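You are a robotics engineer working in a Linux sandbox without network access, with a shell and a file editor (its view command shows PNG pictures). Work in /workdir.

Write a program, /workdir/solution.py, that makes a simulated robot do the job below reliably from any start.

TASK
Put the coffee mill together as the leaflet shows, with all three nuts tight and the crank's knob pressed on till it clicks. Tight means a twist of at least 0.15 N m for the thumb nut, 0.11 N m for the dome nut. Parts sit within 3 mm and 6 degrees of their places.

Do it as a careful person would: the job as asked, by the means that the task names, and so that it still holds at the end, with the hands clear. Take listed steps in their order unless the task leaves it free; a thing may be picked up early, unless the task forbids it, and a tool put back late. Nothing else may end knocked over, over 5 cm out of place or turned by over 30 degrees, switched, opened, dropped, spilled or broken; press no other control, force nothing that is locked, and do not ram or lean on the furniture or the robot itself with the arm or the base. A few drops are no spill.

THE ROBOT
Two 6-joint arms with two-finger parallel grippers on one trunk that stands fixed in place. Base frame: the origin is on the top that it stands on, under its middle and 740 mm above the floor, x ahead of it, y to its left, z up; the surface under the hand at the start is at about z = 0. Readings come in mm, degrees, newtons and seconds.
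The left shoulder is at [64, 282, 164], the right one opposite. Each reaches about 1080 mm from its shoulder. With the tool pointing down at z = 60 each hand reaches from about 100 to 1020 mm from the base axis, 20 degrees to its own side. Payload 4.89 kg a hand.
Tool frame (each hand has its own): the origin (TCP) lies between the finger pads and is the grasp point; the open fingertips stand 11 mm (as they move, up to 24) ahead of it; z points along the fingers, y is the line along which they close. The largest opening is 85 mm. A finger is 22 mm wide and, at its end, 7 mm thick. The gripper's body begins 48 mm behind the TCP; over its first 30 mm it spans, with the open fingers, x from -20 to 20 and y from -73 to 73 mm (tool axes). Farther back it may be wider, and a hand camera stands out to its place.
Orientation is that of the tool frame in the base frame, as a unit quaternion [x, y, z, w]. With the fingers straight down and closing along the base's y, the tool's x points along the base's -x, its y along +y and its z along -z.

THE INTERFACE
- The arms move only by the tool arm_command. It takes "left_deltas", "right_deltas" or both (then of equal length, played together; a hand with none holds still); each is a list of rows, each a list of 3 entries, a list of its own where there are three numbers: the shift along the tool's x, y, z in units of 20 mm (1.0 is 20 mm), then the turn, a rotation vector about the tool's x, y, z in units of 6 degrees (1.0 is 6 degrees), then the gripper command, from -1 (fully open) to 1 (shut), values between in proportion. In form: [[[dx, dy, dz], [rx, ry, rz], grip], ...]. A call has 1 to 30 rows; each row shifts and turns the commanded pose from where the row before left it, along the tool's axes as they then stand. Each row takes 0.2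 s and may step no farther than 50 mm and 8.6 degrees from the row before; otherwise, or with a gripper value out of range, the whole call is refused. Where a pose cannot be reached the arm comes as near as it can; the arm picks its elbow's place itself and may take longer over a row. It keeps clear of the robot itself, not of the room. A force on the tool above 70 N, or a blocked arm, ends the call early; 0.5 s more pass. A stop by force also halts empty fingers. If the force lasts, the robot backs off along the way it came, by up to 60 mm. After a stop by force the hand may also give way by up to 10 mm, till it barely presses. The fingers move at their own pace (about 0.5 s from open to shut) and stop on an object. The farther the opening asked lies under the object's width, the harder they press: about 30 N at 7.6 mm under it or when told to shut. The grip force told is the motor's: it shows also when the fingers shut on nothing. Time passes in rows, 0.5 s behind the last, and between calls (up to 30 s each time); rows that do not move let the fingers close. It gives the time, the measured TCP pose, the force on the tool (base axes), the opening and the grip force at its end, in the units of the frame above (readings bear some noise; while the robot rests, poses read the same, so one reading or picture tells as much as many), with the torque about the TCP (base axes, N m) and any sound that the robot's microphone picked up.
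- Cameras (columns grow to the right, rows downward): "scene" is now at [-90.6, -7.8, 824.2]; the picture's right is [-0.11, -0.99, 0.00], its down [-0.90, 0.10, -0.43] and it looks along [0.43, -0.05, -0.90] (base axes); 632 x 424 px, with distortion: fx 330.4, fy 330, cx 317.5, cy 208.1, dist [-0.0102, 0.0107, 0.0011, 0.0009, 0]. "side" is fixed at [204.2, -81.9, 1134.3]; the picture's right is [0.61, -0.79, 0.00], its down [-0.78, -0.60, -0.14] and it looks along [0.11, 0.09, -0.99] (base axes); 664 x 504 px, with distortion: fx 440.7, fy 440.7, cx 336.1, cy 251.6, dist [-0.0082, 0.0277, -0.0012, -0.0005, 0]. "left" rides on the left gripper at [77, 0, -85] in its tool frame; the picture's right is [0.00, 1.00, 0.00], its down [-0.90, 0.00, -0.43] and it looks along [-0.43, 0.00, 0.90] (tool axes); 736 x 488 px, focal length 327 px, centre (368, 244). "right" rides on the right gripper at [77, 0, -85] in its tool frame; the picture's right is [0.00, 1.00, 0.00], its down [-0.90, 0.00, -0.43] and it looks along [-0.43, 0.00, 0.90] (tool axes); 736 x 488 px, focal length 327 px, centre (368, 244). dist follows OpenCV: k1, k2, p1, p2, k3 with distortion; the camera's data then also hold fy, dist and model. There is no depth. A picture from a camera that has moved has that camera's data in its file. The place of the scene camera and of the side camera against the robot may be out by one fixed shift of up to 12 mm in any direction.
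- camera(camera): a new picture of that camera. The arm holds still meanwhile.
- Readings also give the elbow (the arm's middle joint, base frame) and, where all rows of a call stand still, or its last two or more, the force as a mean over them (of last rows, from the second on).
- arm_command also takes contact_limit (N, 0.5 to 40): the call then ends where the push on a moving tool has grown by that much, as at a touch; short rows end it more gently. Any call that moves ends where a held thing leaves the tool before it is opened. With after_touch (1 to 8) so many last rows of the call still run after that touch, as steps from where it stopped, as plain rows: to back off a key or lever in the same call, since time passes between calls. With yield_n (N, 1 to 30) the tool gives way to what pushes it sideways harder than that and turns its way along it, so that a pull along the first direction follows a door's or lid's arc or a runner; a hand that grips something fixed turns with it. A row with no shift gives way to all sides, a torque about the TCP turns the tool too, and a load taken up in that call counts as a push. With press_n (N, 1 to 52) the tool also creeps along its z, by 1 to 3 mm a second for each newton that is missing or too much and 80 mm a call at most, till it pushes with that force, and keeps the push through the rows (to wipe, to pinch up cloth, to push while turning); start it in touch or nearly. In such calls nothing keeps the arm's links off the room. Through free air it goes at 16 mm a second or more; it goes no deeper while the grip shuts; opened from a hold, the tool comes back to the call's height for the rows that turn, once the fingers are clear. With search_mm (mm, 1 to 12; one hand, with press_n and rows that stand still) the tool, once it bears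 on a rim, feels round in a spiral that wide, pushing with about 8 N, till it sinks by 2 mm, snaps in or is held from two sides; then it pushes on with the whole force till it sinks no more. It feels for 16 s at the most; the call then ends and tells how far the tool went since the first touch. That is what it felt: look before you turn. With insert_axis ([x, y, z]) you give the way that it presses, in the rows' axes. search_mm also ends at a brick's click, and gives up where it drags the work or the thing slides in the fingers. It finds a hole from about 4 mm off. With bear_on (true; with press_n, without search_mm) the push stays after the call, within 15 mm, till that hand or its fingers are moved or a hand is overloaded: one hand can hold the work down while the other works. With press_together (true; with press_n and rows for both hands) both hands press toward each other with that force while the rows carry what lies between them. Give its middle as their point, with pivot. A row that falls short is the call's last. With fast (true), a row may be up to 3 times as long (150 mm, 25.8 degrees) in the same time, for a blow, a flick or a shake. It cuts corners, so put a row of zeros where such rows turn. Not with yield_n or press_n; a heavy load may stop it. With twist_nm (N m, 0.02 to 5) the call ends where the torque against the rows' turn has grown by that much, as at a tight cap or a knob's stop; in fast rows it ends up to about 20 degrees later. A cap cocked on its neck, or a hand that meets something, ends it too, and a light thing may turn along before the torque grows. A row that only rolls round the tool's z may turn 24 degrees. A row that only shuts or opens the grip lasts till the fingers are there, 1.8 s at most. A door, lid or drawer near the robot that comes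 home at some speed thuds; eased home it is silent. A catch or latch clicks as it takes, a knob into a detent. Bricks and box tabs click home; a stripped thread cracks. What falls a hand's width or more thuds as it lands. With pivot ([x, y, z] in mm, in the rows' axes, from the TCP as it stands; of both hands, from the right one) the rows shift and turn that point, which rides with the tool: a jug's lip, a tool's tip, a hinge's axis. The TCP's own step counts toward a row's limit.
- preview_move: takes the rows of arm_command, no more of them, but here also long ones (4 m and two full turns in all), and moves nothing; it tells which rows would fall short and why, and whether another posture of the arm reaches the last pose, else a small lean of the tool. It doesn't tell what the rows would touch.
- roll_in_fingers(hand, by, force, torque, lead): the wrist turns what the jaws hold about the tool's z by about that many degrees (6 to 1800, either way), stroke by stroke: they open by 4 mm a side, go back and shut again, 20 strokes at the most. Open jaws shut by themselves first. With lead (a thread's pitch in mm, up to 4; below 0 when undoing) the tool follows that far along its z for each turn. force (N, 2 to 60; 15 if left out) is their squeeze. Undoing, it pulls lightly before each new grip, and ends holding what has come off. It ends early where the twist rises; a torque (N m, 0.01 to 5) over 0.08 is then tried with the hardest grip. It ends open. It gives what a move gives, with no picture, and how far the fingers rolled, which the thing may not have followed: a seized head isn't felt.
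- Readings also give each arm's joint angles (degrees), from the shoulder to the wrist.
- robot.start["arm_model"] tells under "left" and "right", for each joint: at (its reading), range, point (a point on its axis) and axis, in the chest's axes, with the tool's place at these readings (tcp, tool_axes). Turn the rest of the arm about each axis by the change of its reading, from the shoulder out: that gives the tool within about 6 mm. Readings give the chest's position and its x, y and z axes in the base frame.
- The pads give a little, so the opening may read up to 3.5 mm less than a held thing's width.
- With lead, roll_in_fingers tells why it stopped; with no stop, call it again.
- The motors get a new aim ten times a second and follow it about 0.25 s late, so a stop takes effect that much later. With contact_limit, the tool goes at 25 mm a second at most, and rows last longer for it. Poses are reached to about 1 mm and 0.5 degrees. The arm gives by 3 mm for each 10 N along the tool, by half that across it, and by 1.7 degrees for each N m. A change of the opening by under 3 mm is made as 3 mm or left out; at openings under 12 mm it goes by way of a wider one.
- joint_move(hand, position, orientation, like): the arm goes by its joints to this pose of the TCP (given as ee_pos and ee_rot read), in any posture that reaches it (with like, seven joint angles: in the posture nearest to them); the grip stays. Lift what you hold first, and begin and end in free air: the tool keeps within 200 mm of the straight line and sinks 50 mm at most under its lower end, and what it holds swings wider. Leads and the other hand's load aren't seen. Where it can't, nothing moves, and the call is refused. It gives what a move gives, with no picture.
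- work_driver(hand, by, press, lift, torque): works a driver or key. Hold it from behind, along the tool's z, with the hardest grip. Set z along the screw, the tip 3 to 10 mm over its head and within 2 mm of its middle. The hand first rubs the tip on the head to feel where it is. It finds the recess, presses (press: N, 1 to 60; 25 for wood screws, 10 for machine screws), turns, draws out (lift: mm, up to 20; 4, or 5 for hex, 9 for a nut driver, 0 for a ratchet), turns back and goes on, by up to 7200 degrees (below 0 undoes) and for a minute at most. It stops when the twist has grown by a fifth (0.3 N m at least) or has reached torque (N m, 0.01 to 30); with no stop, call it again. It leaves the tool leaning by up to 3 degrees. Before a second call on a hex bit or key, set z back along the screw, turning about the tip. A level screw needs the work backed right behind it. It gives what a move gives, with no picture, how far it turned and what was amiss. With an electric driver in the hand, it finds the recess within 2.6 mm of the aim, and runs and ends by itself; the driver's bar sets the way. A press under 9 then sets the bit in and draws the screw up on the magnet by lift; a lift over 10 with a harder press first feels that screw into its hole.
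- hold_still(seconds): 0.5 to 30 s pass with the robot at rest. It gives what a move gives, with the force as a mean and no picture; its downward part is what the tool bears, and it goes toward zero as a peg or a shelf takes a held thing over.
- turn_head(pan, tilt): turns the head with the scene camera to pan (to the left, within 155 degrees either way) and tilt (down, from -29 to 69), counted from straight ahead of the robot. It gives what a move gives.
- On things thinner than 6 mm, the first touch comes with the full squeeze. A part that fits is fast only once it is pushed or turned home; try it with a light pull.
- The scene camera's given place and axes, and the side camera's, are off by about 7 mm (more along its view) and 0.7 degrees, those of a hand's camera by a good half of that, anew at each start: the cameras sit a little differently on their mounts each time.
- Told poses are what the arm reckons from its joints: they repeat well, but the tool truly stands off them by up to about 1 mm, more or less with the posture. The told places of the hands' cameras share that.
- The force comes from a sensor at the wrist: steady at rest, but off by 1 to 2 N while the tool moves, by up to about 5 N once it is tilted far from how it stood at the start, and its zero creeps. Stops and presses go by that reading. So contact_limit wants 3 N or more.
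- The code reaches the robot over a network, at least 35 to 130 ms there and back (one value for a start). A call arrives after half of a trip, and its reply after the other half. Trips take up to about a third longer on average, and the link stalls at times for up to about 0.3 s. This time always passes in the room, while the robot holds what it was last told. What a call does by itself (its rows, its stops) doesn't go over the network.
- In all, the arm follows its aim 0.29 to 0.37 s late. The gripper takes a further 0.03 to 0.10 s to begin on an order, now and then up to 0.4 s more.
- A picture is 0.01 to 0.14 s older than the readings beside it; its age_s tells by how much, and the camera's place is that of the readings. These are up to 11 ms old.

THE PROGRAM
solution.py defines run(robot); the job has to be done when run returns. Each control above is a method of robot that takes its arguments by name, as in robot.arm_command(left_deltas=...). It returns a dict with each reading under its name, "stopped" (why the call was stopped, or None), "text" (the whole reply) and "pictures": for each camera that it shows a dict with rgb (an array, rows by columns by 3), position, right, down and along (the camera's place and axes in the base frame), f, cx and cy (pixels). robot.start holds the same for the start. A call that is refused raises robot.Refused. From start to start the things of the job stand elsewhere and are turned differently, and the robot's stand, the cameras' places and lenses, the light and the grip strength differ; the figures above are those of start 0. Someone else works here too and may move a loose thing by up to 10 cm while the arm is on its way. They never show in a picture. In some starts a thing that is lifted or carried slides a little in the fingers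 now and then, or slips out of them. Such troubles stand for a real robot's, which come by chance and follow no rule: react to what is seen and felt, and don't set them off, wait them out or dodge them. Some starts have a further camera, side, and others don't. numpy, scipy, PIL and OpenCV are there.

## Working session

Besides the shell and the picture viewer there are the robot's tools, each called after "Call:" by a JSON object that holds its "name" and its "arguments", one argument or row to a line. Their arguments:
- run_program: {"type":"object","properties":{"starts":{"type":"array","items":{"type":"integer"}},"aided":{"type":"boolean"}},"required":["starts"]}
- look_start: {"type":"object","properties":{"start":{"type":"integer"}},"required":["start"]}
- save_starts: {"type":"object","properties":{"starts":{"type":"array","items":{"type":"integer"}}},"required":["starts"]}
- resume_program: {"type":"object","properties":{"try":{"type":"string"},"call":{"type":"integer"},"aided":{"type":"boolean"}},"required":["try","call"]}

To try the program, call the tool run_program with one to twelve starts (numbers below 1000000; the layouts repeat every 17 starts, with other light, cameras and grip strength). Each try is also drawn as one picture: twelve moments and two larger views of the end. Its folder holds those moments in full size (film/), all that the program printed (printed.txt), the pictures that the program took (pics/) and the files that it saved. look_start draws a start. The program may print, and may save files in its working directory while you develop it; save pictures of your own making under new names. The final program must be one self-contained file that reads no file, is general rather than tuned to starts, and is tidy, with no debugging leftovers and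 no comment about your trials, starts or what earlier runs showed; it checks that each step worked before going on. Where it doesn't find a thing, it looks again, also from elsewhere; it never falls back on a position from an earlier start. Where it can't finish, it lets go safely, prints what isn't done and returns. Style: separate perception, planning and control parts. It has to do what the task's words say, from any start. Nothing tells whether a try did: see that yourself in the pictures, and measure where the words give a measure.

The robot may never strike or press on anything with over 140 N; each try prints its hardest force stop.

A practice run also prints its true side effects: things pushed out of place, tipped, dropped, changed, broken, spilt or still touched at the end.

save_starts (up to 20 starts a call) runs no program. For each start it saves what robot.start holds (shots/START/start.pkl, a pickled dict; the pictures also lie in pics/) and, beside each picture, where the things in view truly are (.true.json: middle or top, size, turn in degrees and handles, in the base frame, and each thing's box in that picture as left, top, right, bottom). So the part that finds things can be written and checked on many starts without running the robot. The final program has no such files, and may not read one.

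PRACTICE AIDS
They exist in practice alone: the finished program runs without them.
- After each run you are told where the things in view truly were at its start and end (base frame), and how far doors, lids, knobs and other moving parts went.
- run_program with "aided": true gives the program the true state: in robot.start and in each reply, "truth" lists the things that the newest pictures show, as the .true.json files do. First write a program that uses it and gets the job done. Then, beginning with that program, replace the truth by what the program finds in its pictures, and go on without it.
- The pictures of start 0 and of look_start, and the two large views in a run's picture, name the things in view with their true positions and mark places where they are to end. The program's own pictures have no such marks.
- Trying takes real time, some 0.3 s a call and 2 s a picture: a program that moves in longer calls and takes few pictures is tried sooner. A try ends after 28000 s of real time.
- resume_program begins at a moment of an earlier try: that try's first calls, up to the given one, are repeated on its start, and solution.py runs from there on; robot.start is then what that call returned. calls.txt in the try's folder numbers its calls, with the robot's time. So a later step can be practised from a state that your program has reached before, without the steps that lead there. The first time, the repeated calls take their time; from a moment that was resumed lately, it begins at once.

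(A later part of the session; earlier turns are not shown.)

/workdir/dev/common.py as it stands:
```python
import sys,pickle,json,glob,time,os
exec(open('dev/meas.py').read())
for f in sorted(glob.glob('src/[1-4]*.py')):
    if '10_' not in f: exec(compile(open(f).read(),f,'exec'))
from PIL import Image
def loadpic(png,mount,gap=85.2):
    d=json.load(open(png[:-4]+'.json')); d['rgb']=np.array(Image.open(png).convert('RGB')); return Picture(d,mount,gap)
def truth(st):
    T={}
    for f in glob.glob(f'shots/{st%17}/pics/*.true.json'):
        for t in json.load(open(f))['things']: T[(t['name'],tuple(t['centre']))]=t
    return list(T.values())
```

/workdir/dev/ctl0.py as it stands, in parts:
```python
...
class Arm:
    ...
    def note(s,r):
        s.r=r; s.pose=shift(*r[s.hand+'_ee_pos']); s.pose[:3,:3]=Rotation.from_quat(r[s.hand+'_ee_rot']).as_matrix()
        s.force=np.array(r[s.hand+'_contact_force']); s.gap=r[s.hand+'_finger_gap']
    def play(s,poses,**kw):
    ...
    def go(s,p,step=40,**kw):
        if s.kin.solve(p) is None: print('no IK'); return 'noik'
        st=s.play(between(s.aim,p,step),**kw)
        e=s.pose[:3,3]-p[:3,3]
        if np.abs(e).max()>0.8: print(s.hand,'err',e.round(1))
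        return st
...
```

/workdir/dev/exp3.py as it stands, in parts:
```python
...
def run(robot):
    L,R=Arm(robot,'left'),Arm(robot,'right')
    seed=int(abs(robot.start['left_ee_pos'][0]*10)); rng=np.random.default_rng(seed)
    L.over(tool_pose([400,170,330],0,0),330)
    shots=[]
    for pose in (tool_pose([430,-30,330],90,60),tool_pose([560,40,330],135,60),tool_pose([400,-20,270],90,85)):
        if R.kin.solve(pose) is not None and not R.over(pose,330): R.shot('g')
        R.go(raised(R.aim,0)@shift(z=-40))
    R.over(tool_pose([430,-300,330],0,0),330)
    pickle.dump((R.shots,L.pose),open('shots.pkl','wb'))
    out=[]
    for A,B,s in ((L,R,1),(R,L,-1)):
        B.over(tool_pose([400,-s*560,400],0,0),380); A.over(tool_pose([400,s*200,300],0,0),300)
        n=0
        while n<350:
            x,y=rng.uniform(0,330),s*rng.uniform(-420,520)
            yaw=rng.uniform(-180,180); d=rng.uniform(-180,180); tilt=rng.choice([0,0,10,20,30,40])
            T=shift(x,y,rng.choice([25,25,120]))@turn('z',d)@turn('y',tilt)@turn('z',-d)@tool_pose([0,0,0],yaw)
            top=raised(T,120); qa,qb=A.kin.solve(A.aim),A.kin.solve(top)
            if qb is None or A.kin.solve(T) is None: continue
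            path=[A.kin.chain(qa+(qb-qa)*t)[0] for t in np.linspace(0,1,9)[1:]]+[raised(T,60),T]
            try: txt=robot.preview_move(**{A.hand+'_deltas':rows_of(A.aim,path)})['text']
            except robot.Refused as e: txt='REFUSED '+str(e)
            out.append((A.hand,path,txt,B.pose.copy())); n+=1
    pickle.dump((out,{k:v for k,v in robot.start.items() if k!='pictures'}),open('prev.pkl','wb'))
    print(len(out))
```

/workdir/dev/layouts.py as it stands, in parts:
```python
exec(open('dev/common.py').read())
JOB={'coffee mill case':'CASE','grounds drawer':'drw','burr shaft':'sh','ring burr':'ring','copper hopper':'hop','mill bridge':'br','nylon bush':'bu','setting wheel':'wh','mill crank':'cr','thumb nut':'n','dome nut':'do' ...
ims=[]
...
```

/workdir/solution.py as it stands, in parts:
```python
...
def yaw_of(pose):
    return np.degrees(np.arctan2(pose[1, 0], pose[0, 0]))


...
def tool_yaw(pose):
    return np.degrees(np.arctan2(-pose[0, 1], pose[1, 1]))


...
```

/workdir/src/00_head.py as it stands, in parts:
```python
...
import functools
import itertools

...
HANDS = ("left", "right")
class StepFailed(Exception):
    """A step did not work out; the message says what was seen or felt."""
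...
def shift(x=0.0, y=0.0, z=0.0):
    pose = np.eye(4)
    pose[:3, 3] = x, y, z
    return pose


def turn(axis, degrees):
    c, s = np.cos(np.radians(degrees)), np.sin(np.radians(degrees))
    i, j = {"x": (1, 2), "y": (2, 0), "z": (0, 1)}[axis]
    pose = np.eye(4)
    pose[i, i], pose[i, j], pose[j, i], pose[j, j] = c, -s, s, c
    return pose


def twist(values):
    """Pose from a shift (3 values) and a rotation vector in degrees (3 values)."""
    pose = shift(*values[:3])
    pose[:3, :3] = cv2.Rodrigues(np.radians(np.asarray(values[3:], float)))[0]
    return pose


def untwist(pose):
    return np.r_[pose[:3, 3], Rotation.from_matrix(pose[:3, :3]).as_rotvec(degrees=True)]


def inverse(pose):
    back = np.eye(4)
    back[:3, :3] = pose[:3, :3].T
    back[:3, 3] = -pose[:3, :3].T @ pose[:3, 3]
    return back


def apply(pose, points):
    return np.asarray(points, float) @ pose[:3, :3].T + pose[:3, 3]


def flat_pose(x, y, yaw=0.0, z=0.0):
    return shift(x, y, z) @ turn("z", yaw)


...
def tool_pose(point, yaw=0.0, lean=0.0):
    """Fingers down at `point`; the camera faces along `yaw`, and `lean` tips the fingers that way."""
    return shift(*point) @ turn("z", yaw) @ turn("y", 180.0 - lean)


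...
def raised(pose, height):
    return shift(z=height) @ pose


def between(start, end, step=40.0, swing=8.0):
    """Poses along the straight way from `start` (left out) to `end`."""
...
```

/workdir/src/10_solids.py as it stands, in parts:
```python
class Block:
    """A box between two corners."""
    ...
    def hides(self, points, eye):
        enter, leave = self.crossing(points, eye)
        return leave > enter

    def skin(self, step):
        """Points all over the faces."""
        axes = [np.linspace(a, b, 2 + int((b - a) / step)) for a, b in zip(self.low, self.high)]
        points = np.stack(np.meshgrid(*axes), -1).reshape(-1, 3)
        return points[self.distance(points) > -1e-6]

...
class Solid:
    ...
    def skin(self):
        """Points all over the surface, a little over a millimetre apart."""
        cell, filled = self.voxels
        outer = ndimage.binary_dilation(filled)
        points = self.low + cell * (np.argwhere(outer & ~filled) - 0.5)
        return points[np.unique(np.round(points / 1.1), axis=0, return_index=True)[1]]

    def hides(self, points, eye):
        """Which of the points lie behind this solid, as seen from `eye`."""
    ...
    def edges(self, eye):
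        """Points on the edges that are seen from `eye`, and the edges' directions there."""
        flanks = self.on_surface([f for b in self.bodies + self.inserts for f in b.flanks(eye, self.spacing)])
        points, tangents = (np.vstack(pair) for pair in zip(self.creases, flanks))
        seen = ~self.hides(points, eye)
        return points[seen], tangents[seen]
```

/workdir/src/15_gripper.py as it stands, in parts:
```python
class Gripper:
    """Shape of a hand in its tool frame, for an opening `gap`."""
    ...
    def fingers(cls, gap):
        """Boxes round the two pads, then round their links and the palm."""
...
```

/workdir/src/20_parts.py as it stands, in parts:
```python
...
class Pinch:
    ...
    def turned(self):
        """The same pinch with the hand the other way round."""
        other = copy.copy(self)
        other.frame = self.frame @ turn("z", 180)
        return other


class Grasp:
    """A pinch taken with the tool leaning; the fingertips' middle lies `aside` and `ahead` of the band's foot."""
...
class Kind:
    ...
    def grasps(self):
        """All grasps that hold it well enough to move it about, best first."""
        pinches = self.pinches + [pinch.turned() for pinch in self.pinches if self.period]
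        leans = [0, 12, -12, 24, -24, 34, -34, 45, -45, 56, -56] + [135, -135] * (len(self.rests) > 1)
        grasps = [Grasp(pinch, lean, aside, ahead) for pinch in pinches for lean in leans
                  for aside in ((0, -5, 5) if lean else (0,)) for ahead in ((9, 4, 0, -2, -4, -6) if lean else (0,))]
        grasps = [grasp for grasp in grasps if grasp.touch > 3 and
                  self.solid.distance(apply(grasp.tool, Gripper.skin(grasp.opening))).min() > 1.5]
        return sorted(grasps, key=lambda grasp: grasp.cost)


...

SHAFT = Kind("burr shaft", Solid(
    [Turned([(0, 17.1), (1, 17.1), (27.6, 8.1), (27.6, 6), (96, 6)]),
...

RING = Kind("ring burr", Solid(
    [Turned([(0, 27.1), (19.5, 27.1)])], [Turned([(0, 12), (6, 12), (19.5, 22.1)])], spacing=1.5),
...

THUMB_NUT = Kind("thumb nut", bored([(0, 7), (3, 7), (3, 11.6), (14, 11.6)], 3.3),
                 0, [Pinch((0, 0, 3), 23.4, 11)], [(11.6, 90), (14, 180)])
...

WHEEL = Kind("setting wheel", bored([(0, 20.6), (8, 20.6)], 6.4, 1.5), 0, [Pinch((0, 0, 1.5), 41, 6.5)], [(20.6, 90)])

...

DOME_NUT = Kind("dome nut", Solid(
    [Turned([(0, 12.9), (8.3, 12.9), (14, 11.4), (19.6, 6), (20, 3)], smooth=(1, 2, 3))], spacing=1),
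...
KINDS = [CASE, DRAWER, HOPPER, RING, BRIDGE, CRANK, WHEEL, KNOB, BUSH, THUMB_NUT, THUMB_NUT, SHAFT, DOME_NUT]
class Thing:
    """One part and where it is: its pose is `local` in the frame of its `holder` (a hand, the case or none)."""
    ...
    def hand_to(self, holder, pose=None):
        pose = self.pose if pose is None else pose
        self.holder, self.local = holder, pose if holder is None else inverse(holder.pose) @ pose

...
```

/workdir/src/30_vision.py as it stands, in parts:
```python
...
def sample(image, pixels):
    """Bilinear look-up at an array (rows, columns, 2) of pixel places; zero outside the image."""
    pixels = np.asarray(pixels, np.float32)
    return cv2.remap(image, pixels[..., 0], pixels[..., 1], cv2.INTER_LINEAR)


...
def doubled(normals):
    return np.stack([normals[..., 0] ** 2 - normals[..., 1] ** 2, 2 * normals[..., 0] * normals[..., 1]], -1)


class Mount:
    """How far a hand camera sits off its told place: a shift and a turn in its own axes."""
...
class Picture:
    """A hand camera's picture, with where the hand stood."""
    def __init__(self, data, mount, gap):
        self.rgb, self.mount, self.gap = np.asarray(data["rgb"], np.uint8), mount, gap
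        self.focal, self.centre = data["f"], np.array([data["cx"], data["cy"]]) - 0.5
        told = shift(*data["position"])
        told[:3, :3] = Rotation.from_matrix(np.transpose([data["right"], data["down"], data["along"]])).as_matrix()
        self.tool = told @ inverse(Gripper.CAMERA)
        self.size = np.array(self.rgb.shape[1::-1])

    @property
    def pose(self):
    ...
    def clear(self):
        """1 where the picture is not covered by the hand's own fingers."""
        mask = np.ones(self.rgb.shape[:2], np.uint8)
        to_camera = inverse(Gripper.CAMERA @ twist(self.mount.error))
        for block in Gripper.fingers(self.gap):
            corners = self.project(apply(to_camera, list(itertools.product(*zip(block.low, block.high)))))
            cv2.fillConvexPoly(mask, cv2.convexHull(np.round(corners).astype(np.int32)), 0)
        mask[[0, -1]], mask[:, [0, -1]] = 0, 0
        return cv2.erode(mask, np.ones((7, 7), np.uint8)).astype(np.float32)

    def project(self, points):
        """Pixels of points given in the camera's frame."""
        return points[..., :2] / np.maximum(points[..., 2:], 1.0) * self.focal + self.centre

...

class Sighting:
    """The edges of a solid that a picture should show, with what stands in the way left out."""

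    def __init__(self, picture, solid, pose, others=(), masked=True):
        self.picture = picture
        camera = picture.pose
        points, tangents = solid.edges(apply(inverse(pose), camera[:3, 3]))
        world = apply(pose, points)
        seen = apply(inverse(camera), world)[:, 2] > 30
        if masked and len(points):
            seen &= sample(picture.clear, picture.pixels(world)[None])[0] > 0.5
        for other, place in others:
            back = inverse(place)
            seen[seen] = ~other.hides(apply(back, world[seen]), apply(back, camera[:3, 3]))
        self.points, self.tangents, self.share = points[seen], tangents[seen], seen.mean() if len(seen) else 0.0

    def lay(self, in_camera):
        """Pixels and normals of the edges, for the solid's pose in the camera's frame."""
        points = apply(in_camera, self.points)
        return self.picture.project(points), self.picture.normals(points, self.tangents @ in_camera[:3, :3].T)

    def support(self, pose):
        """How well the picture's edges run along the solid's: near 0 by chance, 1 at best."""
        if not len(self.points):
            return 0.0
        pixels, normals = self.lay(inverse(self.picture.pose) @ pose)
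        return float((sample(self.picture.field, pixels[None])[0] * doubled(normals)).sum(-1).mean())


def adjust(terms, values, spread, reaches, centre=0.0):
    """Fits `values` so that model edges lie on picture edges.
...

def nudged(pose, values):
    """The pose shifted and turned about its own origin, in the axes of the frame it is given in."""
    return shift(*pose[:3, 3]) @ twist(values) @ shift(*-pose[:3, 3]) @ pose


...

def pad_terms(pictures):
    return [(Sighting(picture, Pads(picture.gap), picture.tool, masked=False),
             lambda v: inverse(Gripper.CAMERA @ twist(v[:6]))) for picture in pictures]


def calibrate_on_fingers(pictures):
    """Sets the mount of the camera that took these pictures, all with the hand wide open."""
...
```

```bash
cd /workdir; sed -i 's/Gripper.skin(grasp.opening))).min() > 1.5\]/Gripper.skin(grasp.opening))).min() >= 0]/' src/20_parts.py
python3 - <<'EOF'
s=open('src/30_vision.py').read()
a=s.index('class Sighting:'); b=s.index('    def lay(self')
s=s[:a]+'''class Sighting:
    """The edges of a solid that a picture should show, less those behind the fingers or behind `others`."""

    def __init__(self, picture, solid, pose, others=(), fingers=True):
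        self.picture = picture
        camera = picture.pose
        points, tangents = solid.edges(apply(inverse(pose), camera[:3, 3]))
        world = apply(pose, points)
        ahead = apply(inverse(camera), world)
        seen = (ahead[:, 2] > 30) & np.all(np.abs(picture.project(ahead) - picture.centre) < picture.size / 2 - 4, 1)
        for other, place in [(block, picture.tool) for block in picture.fingers] * fingers + list(others):
            if seen.any():
                back = inverse(place)
                seen[seen] = ~other.hides(apply(back, world[seen]), apply(back, camera[:3, 3]))
        self.points, self.tangents, self.share = points[seen], tangents[seen], seen.mean() if len(seen) else 0.0

'''+s[b:]
s=s.replace('''        self.size = np.array(self.rgb.shape[1::-1])
''','''        self.size = np.array(self.rgb.shape[1::-1])
        self.fingers = [Block(block.low - 0.6, block.high + 0.6) for block in Gripper.fingers(gap)]
''').replace('for block in Gripper.fingers(self.gap):','for block in self.fingers:').replace('masked=False','fingers=False')
a=s.index('def nudged('); b=s.index('def pad_terms')
s=s[:a]+'''class Match:
    """Fits solids that keep their places to one another into pictures.

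    `members` are (solid, pose) pairs; they move with `frame`, along and about whose axes each `spread` counts.
    """

    def __init__(self, members, frame, pictures, others=()):
        self.members = [(solid, inverse(frame) @ pose) for solid, pose in members]
        self.start, self.values, self.pictures, self.others = frame, np.zeros(6), pictures, list(others)

    @property
    def frame(self):
        return self.start @ twist(self.values)

    @property
    def pose(self):
        """Where the first member now is."""
        return self.frame @ self.members[0][1]

    def terms(self):
        placed = [(solid, self.frame @ local) for solid, local in self.members]
        terms = [(Sighting(picture, *placed[k], self.others + placed[:k] + placed[k + 1:]),
                  lambda v, front=inverse(picture.pose) @ self.start, local=local: front @ twist(v) @ local)
                 for picture in self.pictures for k, (_, local) in enumerate(self.members)]
        return [term for term in terms if len(term[0].points)]

    def scan(self, *ranges, blur=1.5):
        """Jumps to the best of all combinations of the six ranges of values."""
        steps = np.array(list(itertools.product(*[np.atleast_1d(values) for values in ranges])), float)
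        shifts, turns = steps[:, :3], steps[:, 3:]
        scores = np.zeros(len(steps))
        for sighting, place in self.terms():
            picture, few = sighting.picture, slice(None, None, 1 + len(sighting.points) // 200)
            field, front = cv2.GaussianBlur(picture.field, (0, 0), blur), inverse(picture.pose) @ self.start
            for spin in np.unique(turns, axis=0):
                rows, in_camera = np.all(turns == spin, axis=1), place(self.values + np.r_[0, 0, 0, spin])
                points = apply(in_camera, sighting.points[few]) + (shifts[rows] @ front[:3, :3].T)[:, None]
                weights = doubled(sighting.lay(in_camera)[1][few]) * (few.step or 1)
                scores[rows] += (sample(field, picture.project(points)) * weights).sum(axis=(1, 2))
        self.values = self.values + steps[np.argmax(scores - 1e-6 * np.abs(steps).sum(axis=1))]
        return self

    def refine(self, spread, reaches=(4, 3, 2, 1.5)):
        for stage in (reaches[:2], reaches[2:]):
            self.values = adjust(self.terms(), self.values, np.maximum(spread, 1e-3), stage)
        return self

    def rate(self):
        """Sets `support`, how well the pictures bear the fit out, and `share`, how much of it they show."""
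        terms = self.terms()
        counts = np.array([len(sighting.points) for sighting, _ in terms])
        self.support = counts @ [s.support(place(self.values)) for s, place in terms] / max(counts.sum(), 1)
        self.share = max([sighting.share for sighting, _ in terms], default=0.0)
        return self


'''+s[b:]
s=s.replace('''    def support(self, pose):
        """How well the picture's edges run along the solid's: near 0 by chance, 1 at best."""
        if not len(self.points):
            return 0.0
        pixels, normals = self.lay(inverse(self.picture.pose) @ pose)
''','''    def support(self, in_camera):
        """How well the picture's edges run along the solid's: near 0 by chance, 1 at best."""
        pixels, normals = self.lay(in_camera)
''')
open('src/30_vision.py','w').write(s)
EOF
cat > src/40_planning.py <<'EOF'


# =============================================================================
# Planning
# =============================================================================

class Kinematics:
    """Closed-form kinematics of one arm, elbow up and wrist down."""
    UPPER, FORE, OFFSET, WRIST, TOOL = 425.0, 392.0, 134.0, 100.0, 242.0
    LIMITS = np.array([[-165, 165], [-90, 107], [10, 160], [-60, 265], [22, 158], [-170, 170]], float)

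    def __init__(self, start, hand):
        self.side = -1.0 if hand == "left" else 1.0
        self.shoulder = np.add(start["arm_model"][hand]["point"][0], start["chest position"])

    def solve(self, pose):
        """Joint angles for a tool pose, or None where it is out of reach."""
        x_axis, z_axis = pose[:3, 0], pose[:3, 2]
        wrist = pose[:3, 3] - self.TOOL * z_axis - self.shoulder
        radius = np.hypot(wrist[0], wrist[1])
        if radius < self.OFFSET + 40:
            return None
        heading = np.arctan2(wrist[1], wrist[0]) - np.arcsin(self.side * self.OFFSET / radius)
        ahead = np.array([np.cos(heading), np.sin(heading), 0.0])
        across = np.array([-ahead[1], ahead[0], 0.0])
        roll = np.arcsin(np.clip(-self.side * z_axis @ across, -1, 1))
        pitch = np.arctan2(-z_axis @ ahead, -z_axis[2])
        link = np.cos(pitch) * ahead - [0, 0, np.sin(pitch)]
        out, up = (wrist - self.WRIST * link) @ ahead, (wrist - self.WRIST * link)[2]
        bend = (out ** 2 + up ** 2 - self.UPPER ** 2 - self.FORE ** 2) / (2 * self.UPPER * self.FORE)
        if abs(bend) > 1:
            return None
        elbow = np.arccos(bend)
        lift = np.arctan2(out, up) - np.arctan2(self.FORE * np.sin(elbow), self.UPPER + self.FORE * bend)
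        spin = np.arctan2(-link @ pose[:3, 1] * -1.0, -link @ x_axis)
        joints = np.degrees([self.side * heading, lift, elbow, lift + elbow - pitch, np.pi / 2 + roll, self.side * spin])
        inside = np.all(joints >= self.LIMITS[:, 0]) and np.all(joints <= self.LIMITS[:, 1])
        return joints if inside else None

    def frames(self, joints):
        """Frames at the shoulder, the elbow, the three joints of the wrist and the tool."""
        base, lift, elbow, nod, roll, spin = joints
        shoulder = shift(*self.shoulder) @ turn("z", self.side * base)
        fore = shoulder @ turn("y", lift) @ shift(z=self.UPPER) @ turn("y", elbow)
        first = fore @ shift(z=self.FORE) @ turn("y", -nod)
        second = first @ shift(y=self.side * self.OFFSET)
        third = second @ shift(x=self.WRIST) @ turn("x", self.side * (90 - roll)) @ turn("y", 180)
        return shoulder, fore, first, second, third, third @ turn("z", self.side * spin) @ shift(z=self.TOOL)

    def links(self, joints):
        """The arm as capsules, one row each: two ends and a radius.  Rows 0 to 2 are base, shoulder and upper arm."""
        frames = self.frames(joints)
        shoulder, elbow, first, second, third = (frame[:3, 3] for frame in frames[:5])
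        out = self.side * frames[0][:3, 1]
        hand = apply(frames[5], [(0, 0, -262), (0, 0, -100), (0, -50, -65), (0, 50, -65), (0, -47, -40), (0, -47, 3),
                                 (0, 47, -40), (0, 47, 3), (-44, 0, -105), (80, 0, -98)])
        ends = np.vstack([shoulder * [1, 1, 0], shoulder, shoulder, shoulder + 150 * out, shoulder + 138 * out,
                          elbow + 138 * out, elbow + 150 * out, elbow, elbow, first, first, second, second, third, hand])
        return np.c_[ends.reshape(-1, 6), [65, 62, 48, 62, 40, 42, 42, 40, 24, 12, 12, 22]]


def beads(capsules, count=5):
    """Points along capsules, and their radii."""
    return np.linspace(capsules[:, :3], capsules[:, 3:6], count).reshape(-1, 3), np.tile(capsules[:, 6], count)


def capsule_gap(these, those):
    """The narrowest gap between two sets of capsules."""
    points, radii = beads(these)
    offsets, runs = points[:, None] - those[:, :3], those[:, 3:6] - those[:, :3]
    along = np.clip((offsets * runs).sum(-1) / (runs * runs).sum(-1), 0, 1)
    return (np.linalg.norm(offsets - along[..., None] * runs, axis=-1) - radii[:, None] - those[:, 6]).min()


class Chart:
    """A grid of cells over the table."""

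    def __init__(self, cell):
        self.cell, self.corner = cell, np.array([-150.0, -720.0])
        self.shape = (int(930 / cell), int(1440 / cell))

    def cells(self, points):
        index = ((points[..., :2] - self.corner) / self.cell + 0.5).astype(int)
        return np.clip(index[..., 0], 0, self.shape[0] - 1), np.clip(index[..., 1], 0, self.shape[1] - 1)

    @functools.cached_property
    def places(self):
        return self.corner + self.cell * np.moveaxis(np.indices(self.shape, np.float32), 0, -1)


class Room:
    """How high whatever stands on the table reaches, cell by cell; a hand is clear where it stays above that."""
    CHART = Chart(1.5)
    BOOM = np.array([[-5.0, 0, 108, -100, 0, 825, 0]])

    def __init__(self, fixed, things, depth):
        self.heights, self.depth, self.grown = fixed.copy(), depth, {}
        for thing in things:
            points = apply(thing.pose, thing.kind.solid.skin)
            np.maximum.at(self.heights, self.CHART.cells(points), points[:, 2].astype(np.float32))

    @classmethod
    def mast(cls):
        x, y = np.moveaxis(cls.CHART.places, -1, 0)
        return np.maximum(48 * (np.hypot(x, y) < 52), 108 * ((np.abs(x) < 74) & (np.abs(y) < 29))).astype(np.float32)

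    def sinks(self, points, margin):
        """How deep each point lies in things that are grown sideways by `margin`."""
        if margin not in self.grown:
            size = 2 * int(round(margin / self.CHART.cell)) + 1
            self.grown[margin] = cv2.dilate(self.heights, cv2.getStructuringElement(cv2.MORPH_ELLIPSE, (size, size)))
        return self.grown[margin][self.CHART.cells(points)] - points[..., 2]

    def crowding(self, tools, gap, margin=3):
        """For each tool pose a cost that grows as the hand nears something; infinite where it would touch."""
        tools = np.asarray(tools, np.float32)
        points = Gripper.skin(round(gap)) @ tools[:, :3, :3].transpose(0, 2, 1) + tools[:, None, :3, 3]
        cost = sum(np.minimum((self.sinks(points - [0, 0, drop], wide) > 0).sum(axis=1) ** 0.5 / 12, 1.5) * weight
                   for wide, drop, weight in ((8, 0, 1.0), (20, 0, 0.5)))
        touches = (self.sinks(points, margin).max(axis=1) > -0.6) | (points[..., 0].max(axis=1) > self.depth)
        return np.where(touches, np.inf, cost)


class Reach:
    """Judges the poses of one arm while the other stands still."""

    def __init__(self, arm, other, room):
        self.kinematics, self.room = arm.kinematics, room
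        self.other = other.kinematics.links(other.joints)

    def strain(self, joints):
        """A cost that grows as the arm nears the robot, the room or its limits; infinite where it cannot go."""
        if joints is None:
            return np.inf
        links = self.kinematics.links(joints)
        wrist, radii = beads(links[4:8])
        if (wrist[:, 0] + radii).max() > self.room.depth or self.room.sinks(wrist - [0, 0, 55], 45).max() > 0:
            return np.inf
        gap = min(capsule_gap(links[2:], self.other) - 8, capsule_gap(links[5:], links[:3]),
                  capsule_gap(links[3:], Room.BOOM) - 5)
        limits = Kinematics.LIMITS
        play = min((joints - limits[:, 0]).min(), (limits[:, 1] - joints).min())
        return np.inf if gap < 24 else max(0.0, 1 - (gap - 24) / 30) * 3 + max(0.0, 1 - play / 12)

    def descent(self, tool, height=70.0):
        """The strain of coming down on this pose from above, and the joints there."""
        joints = self.kinematics.solve(tool)
        strain = self.strain(joints)
        if strain < np.inf:
            strain = max(strain, self.strain(self.kinematics.solve(raised(tool, height))))
        return strain, joints

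    def passable(self, joints, skin):
        """Whether the arm, with the points `skin` riding on its tool, has a wide berth in each of these postures."""
        for posture in joints:
            points = apply(self.kinematics.frames(posture)[5], skin)
            if (self.room.sinks(points, 20).max() > -14 or points[:, 0].max() > self.room.depth
                    or self.strain(posture) == np.inf):
                return False
        return True

    def route(self, start, end, skin):
        """Legs from `start` to `end`: straight up, across by the joints, straight down."""
        side = -self.kinematics.side
        detours = [[]] + [[tool_pose((x, side * y, 300), yaw)] for x, y in ((400, 150), (420, 330), (300, 60))
                          for yaw in (0, 90, -90)]
        for detour in detours:
            for height in np.arange(min(start[2, 3], end[2, 3]), 441, 20):
                stops = [raised(pose, max(0, height - pose[2, 3])) for pose in [start] + detour + [end]]
                corners = [self.kinematics.solve(pose) for pose in stops]
                if any(corner is None for corner in corners):
                    continue
                joints = np.vstack([np.linspace(a, b, 2 + int(np.abs(b - a).max() / 3))
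                                    for a, b in zip(corners, corners[1:])])
                if self.passable(joints[[0, -1, len(joints) // 2]], skin) and self.passable(joints, skin):
                    return [between(start, stops[0], 48), self.sweep(corners), between(stops[-1], end, 48)]
        return None

    def sweep(self, corners):
        """Tool poses, one row apart, on the way through these postures."""
        fine = [self.kinematics.frames(joints)[5] for a, b in zip(corners, corners[1:])
                for joints in np.linspace(a, b, 2 + int(np.abs(b - a).max() * 1.5))]
        poses = [fine[0]]
        for pose, following in zip(fine[1:], fine[2:]):
            step = inverse(poses[-1]) @ following
            if np.linalg.norm(step[:3, 3]) > 47 or np.trace(step) - 2 < 2 * np.cos(np.radians(8.2)):
                poses.append(pose)
        return poses[1:] + [fine[-1]]


class Transfer(typing.NamedTuple):
    """A planned pick and place: the arm, its grasp, the part's pose when taken and when set down."""
    cost: float
    arm: object
    grasp: Grasp
    source: np.ndarray
    goal: np.ndarray


def plan_transfer(thing, grasps, goals, room, reaches, margin=3):
    """The cheapest way to carry `thing` to one of `goals`, which are (pose, cost) pairs; None if there is none.

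    `reaches` holds, for each arm, its Reach.  `margin` is the least berth of the hand at the goal.
    """
    best = None
    spins = thing.kind.spins if thing.upright or thing.pose[2, 2] < -0.95 else thing.kind.spins[::12]
    sources = [(thing.pose @ spin, 0.0) for spin in spins]
    for grasp in grasps:
        if best is not None and grasp.cost > best.cost - 1.0:
            break
        ends = []
        for poses, berth in ((sources, 3), (goals, margin)):
            poses = [(pose, cost) for pose, cost in poses if (pose @ grasp.tool)[2, 2] < -0.5]
            if poses:
                costs = room.crowding([pose @ grasp.tool for pose, _ in poses], grasp.opening, berth)
                poses = sorted(((pose, a + b) for (pose, a), b in zip(poses, costs) if b < np.inf), key=lambda p: p[1])
            if not poses:
                break
            ends.append(poses)
        for arm, reach in reaches.items() if len(ends) == 2 else ():
            picks, places = ([], [])
            for found, poses in ((picks, ends[0]), (places, ends[1] )):
                for pose, cost in poses if found is picks or picks else ():
                    strain, joints = reach.descent(pose @ grasp.tool)
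                    if strain < np.inf and len(found) < 30:
                        found.append((cost + strain, joints, pose))
            for (first, taking, source), (second, setting, goal) in itertools.product(picks, places):
                travel = np.abs(taking - arm.joints).max() + np.abs(setting - taking).max()
                cost = grasp.cost + first + second + travel / 200 + 0.3 * arm.parked
                if best is None or cost < best.cost:
                    best = Transfer(cost, arm, grasp, source, goal)
    return best
EOF
sed -i 's/^import itertools$/import itertools\nimport typing/' src/00_head.py
python3 - <<'EOF'
exec(open('dev/common.py').read())
K2=Kinematics
exec(open('dev/kin0.py').read())
start=pickle.load(open('shots/0/start.pkl','rb')); rng=np.random.default_rng(0)
for h in HANDS:
    a,b=Kinematics(start,h),K2(start,h)
    for i in range(3):
        T=tool_pose((400,rng.uniform(-100,100),100),rng.uniform(-180,180),rng.uniform(-30,30)); print(a.solve(T),b.solve(T))
for k in KINDS[:3]: print(k.name,len(k.grasps))
EOF
```

```text
[ 42.31963171  23.80636655  97.13117902  99.32377513 107.49667
 -37.19207279] [ 42.31963171  23.80636655  97.13117902  99.32377513 107.49667
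 -37.19207279]
[ 47.3757241   36.18059065  75.93723045  88.66039891  98.17641248
 161.85329912] [ 47.3757241   36.18059065  75.93723045  88.66039891  98.17641248
 161.85329912]
[ 35.80487778  13.51822637 113.02398537 125.295645    92.30178431
 118.4486837 ] [ 35.80487778  13.51822637 113.02398537 125.295645    92.30178431
 118.4486837 ]
[ 53.39191675  32.44376384  85.80251871 102.39023765 115.60870543
 -56.68972478] [ 53.39191675  32.44376384  85.80251871 102.39023765 115.60870543
 -56.68972478]
[  39.72417313   25.9774352    92.99729073  106.71673905   83.65746571
 -153.04839001] [  39.72417313   25.9774352    92.99729073  106.71673905   83.65746571
 -153.04839001]
[  29.1850338     8.60824187  119.45309375  127.5625464    87.56281363
 -101.5699884 ] [  29.1850338     8.60824187  119.45309375  127.5625464    87.56281363
 -101.5699884 ]
case 164
drawer 1346
hopper 150
```

```bash
cd /workdir; python3 - <<'EOF'
s=open('src/40_planning.py').read()
s=s.replace("np.arctan2(-link @ pose[:3, 1] * -1.0, -link @ x_axis)","np.arctan2(link @ pose[:3, 1], -link @ x_axis)")
s=s.replace('''    def __init__(self, arm, other, room):
        self.kinematics, self.room = arm.kinematics, room
        self.other = other.kinematics.links(other.joints)
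''','''    def __init__(self, kinematics, other, room):
        self.kinematics, self.other, self.room = kinematics, other, room
''').replace('"""Judges the poses of one arm while the other stands still."""','"""Judges the poses of one arm while the other, given by its links, stands still."""')
open('src/40_planning.py','w').write(s)
s=open('src/30_vision.py').read()
s=s.replace('''        self.values = self.values + steps[np.argmax(scores - 1e-6 * np.abs(steps).sum(axis=1))]
''','''        best = steps[np.argmax(scores - 1e-6 * np.abs(steps).sum(axis=1))]
        self.start, self.values = self.start @ twist(self.values + best), np.zeros(6)
''')
open('src/30_vision.py','w').write(s)
EOF
cat > src/50_arm.py <<'EOF'


# =============================================================================
# Control
# =============================================================================

class Arm:
    """One arm: sends its commands and keeps track of where it was told to be."""

    def __init__(self, robot, hand):
        self.robot, self.hand = robot, hand
        self.kinematics, self.mount = Kinematics(robot.start, hand), Mount()
        self.parking = tool_pose((430, -470 * self.kinematics.side, 380))
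        self.read(robot.start)
        self.aim, self.opening, self.grasp = self.pose, 85.0, None

    def read(self, reply):
        reading = {key[len(self.hand) + 1:]: value for key, value in reply.items() if key.startswith(self.hand)}
        self.pose = shift(*reading["ee_pos"])
        self.pose[:3, :3] = Rotation.from_quat(reading["ee_rot"]).as_matrix()
        self.force, self.moment = np.array(reading["contact_force"]), np.array(reading["moment"])
        self.gap, self.joints = reading["finger_gap"], np.delete(reading["joint angles"], 2)
        self.stopped, self.text = reply.get("stopped"), reply.get("text", "")

    @property
    def parked(self):
        return np.linalg.norm(self.aim[:3, 3] - self.parking[:3, 3]) < 10

    def play(self, poses, **options):
        """Runs the tool through these poses; tells whether it got to the last."""
        for first in range(0, len(poses), 30):
            rows = []
            for pose in poses[first:first + 30]:
                step, self.aim = untwist(inverse(self.aim) @ pose), pose
                rows.append([list(step[:3] / 20), list(step[3:] / 6), float(1 - self.opening / 42.5)])
            self.read(self.robot.arm_command(**{self.hand + "_deltas": rows}, **options))
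            miss = untwist(inverse(self.aim) @ self.pose)
            if self.stopped or np.linalg.norm(miss[:3]) > 4 or np.linalg.norm(miss[3:]) > 3:
                self.aim = self.pose
                return False
        return True

    def move(self, pose, step=45.0, **options):
        return self.play(between(self.aim, pose, step), **options)

    def feel(self, pose, force=5.0):
        """Moves slowly, and stops at a touch; tells whether it got there."""
        return self.move(pose, 5.0, contact_limit=force)

    def press(self, force, direction=(0, 0, -1), rows=2, **options):
        """Stands still but for pushing along a direction of the base frame."""
        axis = [float(value) for value in self.aim[:3, :3].T @ direction]
        self.play([self.aim] * rows, press_n=force, insert_axis=axis, **options)
        self.aim = self.pose

    def jaws(self, opening):
        self.opening = float(np.clip(opening, 0, 85))
        self.play([self.aim])

    def roll(self, degrees, **options):
        self.read(self.robot.roll_in_fingers(hand=self.hand, by=degrees, **options))
        self.aim, self.opening = self.pose, float(np.clip(self.gap, 0, 85))

    def look(self):
        picture = Picture(self.robot.camera(camera=self.hand)["pictures"][self.hand], self.mount, self.gap)
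        self.pose = picture.tool
        return picture
EOF
cat > src/60_hands.py <<'EOF'


class Lost(StepFailed):
    """A part is not where it was thought to be."""


class Workshop:
    """Both arms and what is known of the table; moves, takes and sets down parts."""

    def __init__(self, robot):
        self.robot, self.arms = robot, [Arm(robot, hand) for hand in HANDS]
        self.things, self.fixed, self.depth = [], Room.mast(), 600.0

    def one(self, kind):
        return next(thing for thing in self.things if thing.kind is kind)

    def other(self, arm):
        return self.arms[arm is self.arms[0]]

    def load(self, arm):
        return next((thing for thing in self.things if thing.holder is arm), None)

    def mill(self):
        """The case and all that is fitted to it."""
        case = self.one(CASE)
        return [case] + [thing for thing in self.things if thing.holder is case]

    def scenery(self, without=()):
        return [(thing.kind.solid, thing.pose) for thing in self.things if thing not in without]

    def room(self, without=()):
        standing = [thing for thing in self.things if thing not in without and thing.holder not in self.arms]
        return Room(self.fixed, standing, self.depth)

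    def reaches(self, room):
        """For each arm, what it can reach while the other is parked."""
        parked = {arm: arm.kinematics.links(arm.kinematics.solve(arm.parking)) for arm in self.arms}
        return {arm: Reach(arm.kinematics, parked[self.other(arm)], room) for arm in self.arms}

    # -- moving ---------------------------------------------------------------

    def travel(self, arm, pose, opening=None, alone=True):
        """Takes the tool to `pose` over everything on the table; if `alone`, the other arm is parked first."""
        other, load = self.other(arm), self.load(arm)
        if alone and not other.parked:
            self.travel(other, other.parking, alone=False)
        skin = Gripper.skin(round(max(arm.gap, opening or 0)))[::2]
        if load:
            skin = np.vstack([skin, apply(load.local, load.kind.solid.skin[::len(load.kind.solid.skin) // 300])])
        legs = Reach(arm.kinematics, other.kinematics.links(other.joints), self.room()).route(arm.aim, pose, skin)
        if legs is None:
            raise StepFailed(f"the {arm.hand} arm has no clear way to {pose[:3, 3].round()}")
        if opening is not None and abs(opening - arm.opening) > 1:
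            arm.play(legs.pop(0))
            arm.opening = opening
        if not arm.play([pose for leg in legs for pose in leg + leg[-1:]][:-1]):
            self.check_hold(arm)
            raise StepFailed(f"the {arm.hand} arm stopped on its way: {arm.stopped or 'it fell short'}")
        self.check_hold(arm)

    def check_hold(self, arm):
        load = self.load(arm)
        if load and arm.gap < max(arm.grasp.width - 6, 0.25 * arm.grasp.width):
            load.hand_to(None)
            raise Lost(f"the {load.kind.name} slipped out of the fingers")

    # -- measuring ------------------------------------------------------------

    def spot(self, thing, pictures, within=8.0):
        """Measures a thing that stands on the table, with all that is fitted to it; tells whether it was seen."""
        group = [thing] + [part for part in self.things if part.holder is thing]
        members = [(part.kind.solid, part.pose) for part in group]
        turns = bool(thing.kind.period) or abs(thing.pose[2, 2]) < 0.95
        span = np.arange(-within, within + 0.1, 1.0)
        match = Match(members, thing.footing, pictures, self.scenery(group))
        match.scan(span, span, 0, 0, 0, np.arange(-6, 6.1, 2) if turns else 0)
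        match.refine((3, 3, 0.7 if thing.kind is CASE else 0.15, 0, 0, 3 * turns)).rate()
        if match.support > 0.2:
            thing.local = match.pose
        return match.support > 0.2

    def gauge(self, arm, picture):
        """Measures how the part sits in the fingers."""
        load = self.load(arm)
        match = Match([(load.kind.solid, load.pose)], arm.pose @ shift(*arm.grasp.middle), [picture])
        match.refine((1.5, 0.3, 0.7, 0.3, 1.5, 0.5 * bool(load.kind.period))).rate()
        load.hand_to(arm, match.pose)

    # -- taking and setting down ----------------------------------------------

    def take(self, thing, plan):
        """Grips the thing as planned, after a last look at it."""
        arm, grasp = plan.arm, plan.grasp
        thing.local = plan.source
        tool = thing.pose @ grasp.tool
        top = apply(thing.pose, thing.kind.solid.skin)[:, 2].max()
        above = raised(tool, np.clip(top + 45 - tool[2, 3], 40, 80))
        self.travel(arm, above, grasp.opening)
        if not self.spot(thing, [arm.look()]):
            raise Lost(f"the {thing.kind.name} is no longer in its place")
        tool = thing.pose @ grasp.tool
        above = raised(tool, above[2, 3] - tool[2, 3])
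        arm.play([above] + between(above, tool, 5.0), contact_limit=8.0)
        if arm.pose[2, 3] > tool[2, 3] + 2.0:
            arm.move(above)
            raise Lost(f"the fingers met something on their way down to the {thing.kind.name}")
        arm.jaws(0)
        if not max(grasp.width - 4, 0.25 * grasp.width) < arm.gap < grasp.width + 2:
            gap = arm.gap
            arm.jaws(grasp.opening)
            arm.move(above)
            raise Lost(f"the fingers closed to {gap:.1f} mm on the {thing.kind.name}")
        thing.holder, thing.local, arm.grasp = arm, inverse(grasp.tool), grasp
        thing.local[2, 3] += arm.pose[2, 3] - tool[2, 3]

    def release(self, arm, holder=None, pose=None):
        self.load(arm).hand_to(holder, pose)
        arm.jaws(arm.grasp.opening)

    def set_down(self, arm, goal):
        """Stands what the arm holds on the table."""
        thing = self.load(arm)
        self.travel(arm, raised(goal, 25) @ inverse(thing.local))
        self.gauge(arm, arm.look())
        arm.feel(raised(goal, -3) @ inverse(thing.local), 4.0)
        height = thing.pose[2, 3] - goal[2, 3]
        self.release(arm, None, goal)
        if height > 3:
            raise Lost(f"the {thing.kind.name} came down on something")
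EOF
cat > dev/hooks.py <<'EOF'


# ---------------------------------------------------------------- DEV ONLY
import pickle, time, base64, re, traceback
NAMES={'coffee mill case':CASE,'grounds drawer':DRAWER,'burr shaft':SHAFT,'ring burr':RING,'copper hopper':HOPPER,'mill bridge':BRIDGE,'nylon bush':BUSH,'setting wheel':WHEEL,'mill crank':CRANK,'thumb nut':THUMB_NUT,'dome nut':DOME_NUT,'crank knob':KNOB}
class Dev:
    calls=0; pics=0; events=[]; shop=None; t=0.0; lines=[]; last=None; truth=None; cpu=time.process_time()
def log(*a):
    s=' '.join(str(x) for x in a); open('log.txt','a').write(f'[{Dev.calls} {Dev.t:.0f}s] {s}\n')
def fmt(v,n=1): return '('+' '.join(f'{x:.{n}f}' for x in np.ravel(v))+')'
class Spy:
    def __init__(s,robot,start=None): s._r=robot; s.start=start or robot.start; s.Refused=robot.Refused
    def __getattr__(s,k):
        f=getattr(s._r,k)
        def call(**kw):
            r=f(**kw); Dev.calls+=1; Dev.t=r.get('time_s',Dev.t)
            if 'truth' in r and k=='camera': Dev.truth=r['truth']
            if k=='camera': log('camera',kw['camera']); return r
            if k=='preview_move': log('preview',r['text'][:150]); return r
            h=kw.get('hand') or ('left' if 'left_deltas' in kw else 'right'); o={a:(fmt(b,2) if isinstance(b,list) else b) for a,b in kw.items() if 'deltas' not in a and a!='hand'}
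            extra=[l for l in r['text'].split('\n') if l.strip() and not re.match(r'(time_s|left_|right_|chest|head pan)',l)]
            log(k[:4],h[0],len(kw.get(h+'_deltas',[])),o or '','pos',fmt(r[h+'_ee_pos']),'F',fmt(r[h+'_contact_force']),'M',fmt(r[h+'_moment'],2),'gap',r[h+'_finger_gap'],'|',' / '.join(extra)[:420])
            return r
        return call
def state(shop):
    hold=lambda t:None if t.holder is None else t.holder.hand if isinstance(t.holder,Arm) else 'case'
    return [(t.kind.name,hold(t),t.local.copy()) for t in shop.things]
def restore_things(shop,st):
    K={k.name:k for k in KINDS}; shop.things=[Thing(K[n],l.copy()) for n,h,l in st]
    for t,(n,h,l) in zip(shop.things,st): t.holder=None if h is None else shop.one(CASE) if h=='case' else shop.arms[HANDS.index(h)]
def checkpoint(shop,tag):
    d=dict(call=Dev.calls,things=state(shop),arms=[(a.aim,a.opening,a.mount.error) for a in shop.arms],model={k:shop.robot.start[k] for k in('arm_model','chest position')},depth=shop.depth,fixed=cv2.imencode('.png',shop.fixed.astype(np.uint16))[1],extra={k:v for k,v in vars(shop).items() if isinstance(v,(int,float,bool,str,np.ndarray)) and k not in('fixed',)})
    pickle.dump(d,open(f'ck_{tag}.pkl','wb')); log('CHECKPOINT',tag)
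def resume(cls,robot,blob):
    d=pickle.loads(base64.b64decode(blob)); shop=cls(Spy(robot,{**robot.start,**d['model']})); restore_things(shop,d['things']); Dev.calls=d['call']
    for a,(aim,o,m) in zip(shop.arms,d['arms']): a.aim,a.opening,a.mount.error=aim,o,m
    vars(shop).update(d['extra']); shop.fixed=cv2.imdecode(d['fixed'],-1).astype(np.float32); Dev.shop=shop; return shop
_look=Arm.look
def look(arm):
    flush(); p=_look(arm); Dev.last=(p,Dev.calls)
    Dev.events.append(dict(call=Dev.calls,hand=arm.hand,gap=p.gap,mount=arm.mount.error.copy(),before=state(Dev.shop),tools=[a.pose for a in Dev.shop.arms],middle=getattr(arm.grasp,'middle',None),truth=Dev.truth)); return p
Arm.look=look
def flush():
    if Dev.last is not None:
        Dev.events[-1].update(after=state(Dev.shop),mount=Dev.last[0].mount.error.copy()); Dev.last=None; pickle.dump(Dev.events,open('events.pkl','wb'))
_play=Arm.play
def play(arm,poses,**o): flush(); return _play(arm,poses,**o)
Arm.play=play
def _wrap_measure(name):
    f=getattr(Workshop,name)
    def g(shop,first,*a,**k):
        t=first if isinstance(first,Thing) else shop.load(first); before=t.local.copy(); r=f(shop,first,*a,**k)
        d=untwist(t.local@inverse(before)); d[:3]=t.local[:3,3]-before[:3,3]
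        log('   ',name,t.kind.name,r,'change',fmt(d,2),'at',fmt(t.pose[:3,3]),f'sup {Dev.sup:.2f}'); return r
    setattr(Workshop,name,g)
_rate=Match.rate
def rate(m): _rate(m); Dev.sup=m.support; return m
Match.rate=rate
for _n in ('spot','gauge'): _wrap_measure(_n)
def from_truth(truth):
    things=[]
    for t in truth:
        k=NAMES.get(t['name'])
        if k is None: continue
        x,y,_=t['centre']; P=flat_pose(x,y,t['yaw'])
        if k is CRANK: P=P@shift(-41.5)
        if t['tilt']>45: P=P@shift(-k.solid.middle[2])@k.rests[1]
        things.append(Thing(k,P))
    return things
EOF
```

```text
(no output)
```

```bash
cd /workdir; python3 - <<'EOF'
s=open('src/60_hands.py').read()
s=s.replace('''        thing.holder, thing.local, arm.grasp = arm, inverse(grasp.tool), grasp
        thing.local[2, 3] += arm.pose[2, 3] - tool[2, 3]
''','''        thing.holder, thing.local, arm.grasp = arm, inverse(raised(tool, arm.pose[2, 3] - tool[2, 3])) @ thing.pose, grasp
''')
open('src/60_hands.py','w').write(s)
EOF
cat >> src/30_vision.py <<'EOF'


def calibrate_on_solid(pictures, solid, pose, others):
    """Improves the camera's mount from pictures of a solid taken at several turns of the wrist; returns its pose."""
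    mount = pictures[0].mount
    values = np.r_[mount.error, np.zeros(6)]
    for reaches in ((5, 3), (2, 1.5, 1.5)):
        terms = [(Sighting(picture, solid, pose @ twist(values[6:]), others),
                  lambda v, told=picture.tool @ Gripper.CAMERA: inverse(told @ twist(v[:6])) @ pose @ twist(v[6:]))
                 for picture in pictures]
        values = adjust(terms + pad_terms(pictures), values, np.r_[Mount.SPREAD, 5, 5, 2, 0.1, 0.1, 3], reaches)
        mount.error = values[:6]
    return pose @ twist(values[6:])
EOF
cat > dev/exp4.py <<'EOF'


SEATS={SHAFT:(63,[35]),RING:(79.5,[120,22]),HOPPER:(86.5,[112,30]),BRIDGE:(130,[65]),THUMB_NUT:(139,[30]),BUSH:(139,[62]),WHEEL:(148,[55]),CRANK:(156,[42]),DOME_NUT:(168,[35]),KNOB:(166,[42])}
def nominal(kind):
    if kind is RING: return [Grasp(kind.pinches[0],-28,0,-9)]
    if kind is CRANK: return [Grasp(p) for p in (kind.pinches[0],kind.pinches[0].turned())]
    return [Grasp(kind.pinches[0])]
class Exp(Workshop):
    def calibrate(s):
        case=s.one(CASE)
        for arm in s.arms:
            pics=[]
            base=tool_yaw(arm.kinematics.frames(arm.kinematics.solve(tool_pose((*case.pose[:2,3],210)))*[1,1,1,1,1,0])[5])
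            for yaw in (-70,0,70):
                s.travel(arm,tool_pose((*case.pose[:2,3],210),base+yaw)); pics.append(arm.look())
            calibrate_on_fingers(pics); log('fingers',fmt(arm.mount.error,2))
            s.spot(case,pics); P=calibrate_on_solid(pics,CASE.solid,case.pose,s.scenery([case])); log('mount',fmt(arm.mount.error,2),'case',fmt(untwist(P),2))
            case.local=flat_pose(*P[:2,3],yaw_of(P),P[2,3])
    def fit(s,thing,x=0,y=0,yaw=0):
        kind=thing.kind; case=s.one(CASE); z,looks=SEATS[kind]; seat=flat_pose(x,y,yaw,z)
        room=s.room([thing]); t0=time.time()
        plan=plan_transfer(thing,nominal(kind),[(case.pose@seat@sp,0.) for sp in kind.spins],room,s.reaches(room),2)
        log('PLAN',kind.name,plan and (plan.arm.hand,round(plan.cost,2),round(tool_yaw(plan.source@plan.grasp.tool)),round(tool_yaw(plan.goal@plan.grasp.tool))),round(time.time()-t0,2))
        if plan is None: raise StepFailed('no plan '+kind.name)
        arm=plan.arm; seat=inverse(case.pose)@plan.goal
        s.take(thing,plan)
        at=lambda h:raised(case.pose@seat,h)@inverse(thing.local)
        for k,h in enumerate(looks):
            s.travel(arm,at(h)) if k==0 else arm.play([at(looks[0])]+between(at(looks[0]),at(h),5),contact_limit=5.)
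            p=arm.look(); s.gauge(arm,p); s.spot(case,[p],3)
        height=lambda:(thing.pose[2,3]-(case.pose@seat)[2,3])
        arm.play([at(h)]+between(at(h),at(-4),5),contact_limit=5.); log('HEIGHT',kind.name,round(height(),1))
        if height()>1.5 and kind not in(THUMB_NUT,DOME_NUT,KNOB):
            arm.press(10,search_mm=3); log('HEIGHT after search',round(height(),1))
        p=arm.look()
        return arm,seat,height
    def done(s,arm,seat):
        case=s.one(CASE); s.release(arm,case,case.pose@seat); arm.move(raised(arm.aim,60)); p=arm.look(); s.spot(case,[p],3)
def run(robot):
    shop=Dev.shop=Exp(Spy(robot)); shop.things=from_truth(robot.start['truth'])
    try:
        shop.calibrate(); checkpoint(shop,'cal')
        for kind in (SHAFT,RING,HOPPER,BRIDGE):
            arm,seat,h=shop.fit(shop.one(kind)); print(kind.name,round(h(),1)); shop.done(arm,seat); checkpoint(shop,kind.name.split()[-1])
    except Exception as e: log(traceback.format_exc()); print(repr(e))
    flush()
EOF
cat > build.sh <<'EOF'
#!/bin/bash
# usage: build.sh [dev files...]
cd /workdir; cat src/[0-9]*.py "$@" > solution.py; python3 -c "import ast;ast.parse(open('solution.py').read())" && wc -l solution.py
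EOF
chmod +x build.sh; ./build.sh dev/hooks.py dev/exp4.py
cat > dev/fake.py <<'EOF'
# kinematic stand-in for the robot: checks planning and control flow offline
import pickle,sys,time
exec(compile(open('solution.py').read(),'solution.py','exec'))
import glob,json
def truth_of(st):
    T={}
    for f in glob.glob(f'shots/{st%17}/pics/*.true.json'):
        for t in json.load(open(f))['things']: T[(t['name'],tuple(t['centre']))]=t
    return list(T.values())
def shop_of(st,cls):
    class R: pass
    r=R(); r.start=pickle.load(open(f'shots/{st}/start.pkl','rb')); s=cls(r); s.things=from_truth(truth_of(st)); return s
EOF
python3 - <<'EOF'
exec(open('dev/fake.py').read())
for st in range(17):
    s=shop_of(st,Exp); case=s.one(CASE); out=[]; t0=time.time()
    for kind,x in ((SHAFT,0),(RING,0),(HOPPER,0),(BRIDGE,0),(THUMB_NUT,55),(THUMB_NUT,-55),(BUSH,0),(WHEEL,0),(CRANK,0),(DOME_NUT,0)):
        th=[t for t in s.things if t.kind is kind and t.holder is None][0]; room=s.room([th]); seat=flat_pose(x,0,90*(kind is CRANK),SEATS[kind][0])
        p=plan_transfer(th,nominal(kind),[(case.pose@seat@sp,0.) for sp in kind.spins],room,s.reaches(room),2)
        out.append(f'{kind.name[:4]}:'+(f'{p.arm.hand[0]}{p.cost:.1f}' if p else 'NONE')); th.hand_to(case,case.pose@seat)
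    print(st,' '.join(out),round(time.time()-t0,1))
EOF
```

```text
1242 solution.py
0 burr:r3.0 ring:r6.9 hopp:NONE brid:r3.7 thum:r1.4 thum:r1.2 bush:NONE sett:l1.8 cran:NONE dome:r1.6 6.5
1 burr:l0.7 ring:NONE hopp:NONE brid:r2.1 thum:l1.3 thum:r1.7 bush:l2.3 sett:NONE cran:NONE dome:r2.3 1.7
2 burr:l0.6 ring:NONE hopp:NONE brid:l2.2 thum:l1.3 thum:r1.6 bush:NONE sett:NONE cran:r1.8 dome:r3.9 1.6
3 burr:r1.7 ring:l4.2 hopp:NONE brid:l2.1 thum:l1.6 thum:r1.3 bush:l2.4 sett:r1.8 cran:NONE dome:r1.5 1.8
4 burr:NONE ring:r4.5 hopp:NONE brid:r2.1 thum:NONE thum:l1.3 bush:l2.0 sett:r2.0 cran:l2.1 dome:l1.5 1.7
5 burr:r0.9 ring:r4.4 hopp:NONE brid:l2.0 thum:r1.3 thum:l1.3 bush:l2.0 sett:l1.6 cran:r2.1 dome:r1.9 2.2
6 burr:r0.6 ring:r4.7 hopp:NONE brid:l2.0 thum:r1.3 thum:NONE bush:NONE sett:l1.6 cran:r2.3 dome:l1.5 2.2
7 burr:NONE ring:NONE hopp:NONE brid:r2.1 thum:r4.1 thum:l3.8 bush:l1.9 sett:NONE cran:NONE dome:NONE 1.5
8 burr:r0.8 ring:r5.2 hopp:NONE brid:r2.7 thum:l1.5 thum:l1.3 bush:l2.2 sett:r2.2 cran:NONE dome:l1.6 2.1
9 burr:l0.7 ring:l4.1 hopp:NONE brid:l2.1 thum:l1.4 thum:l1.4 bush:r2.0 sett:NONE cran:NONE dome:NONE 1.7Traceback (most recent call last):
  File "<stdin>", line 5, in <module>
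IndexError: list index out of range
```

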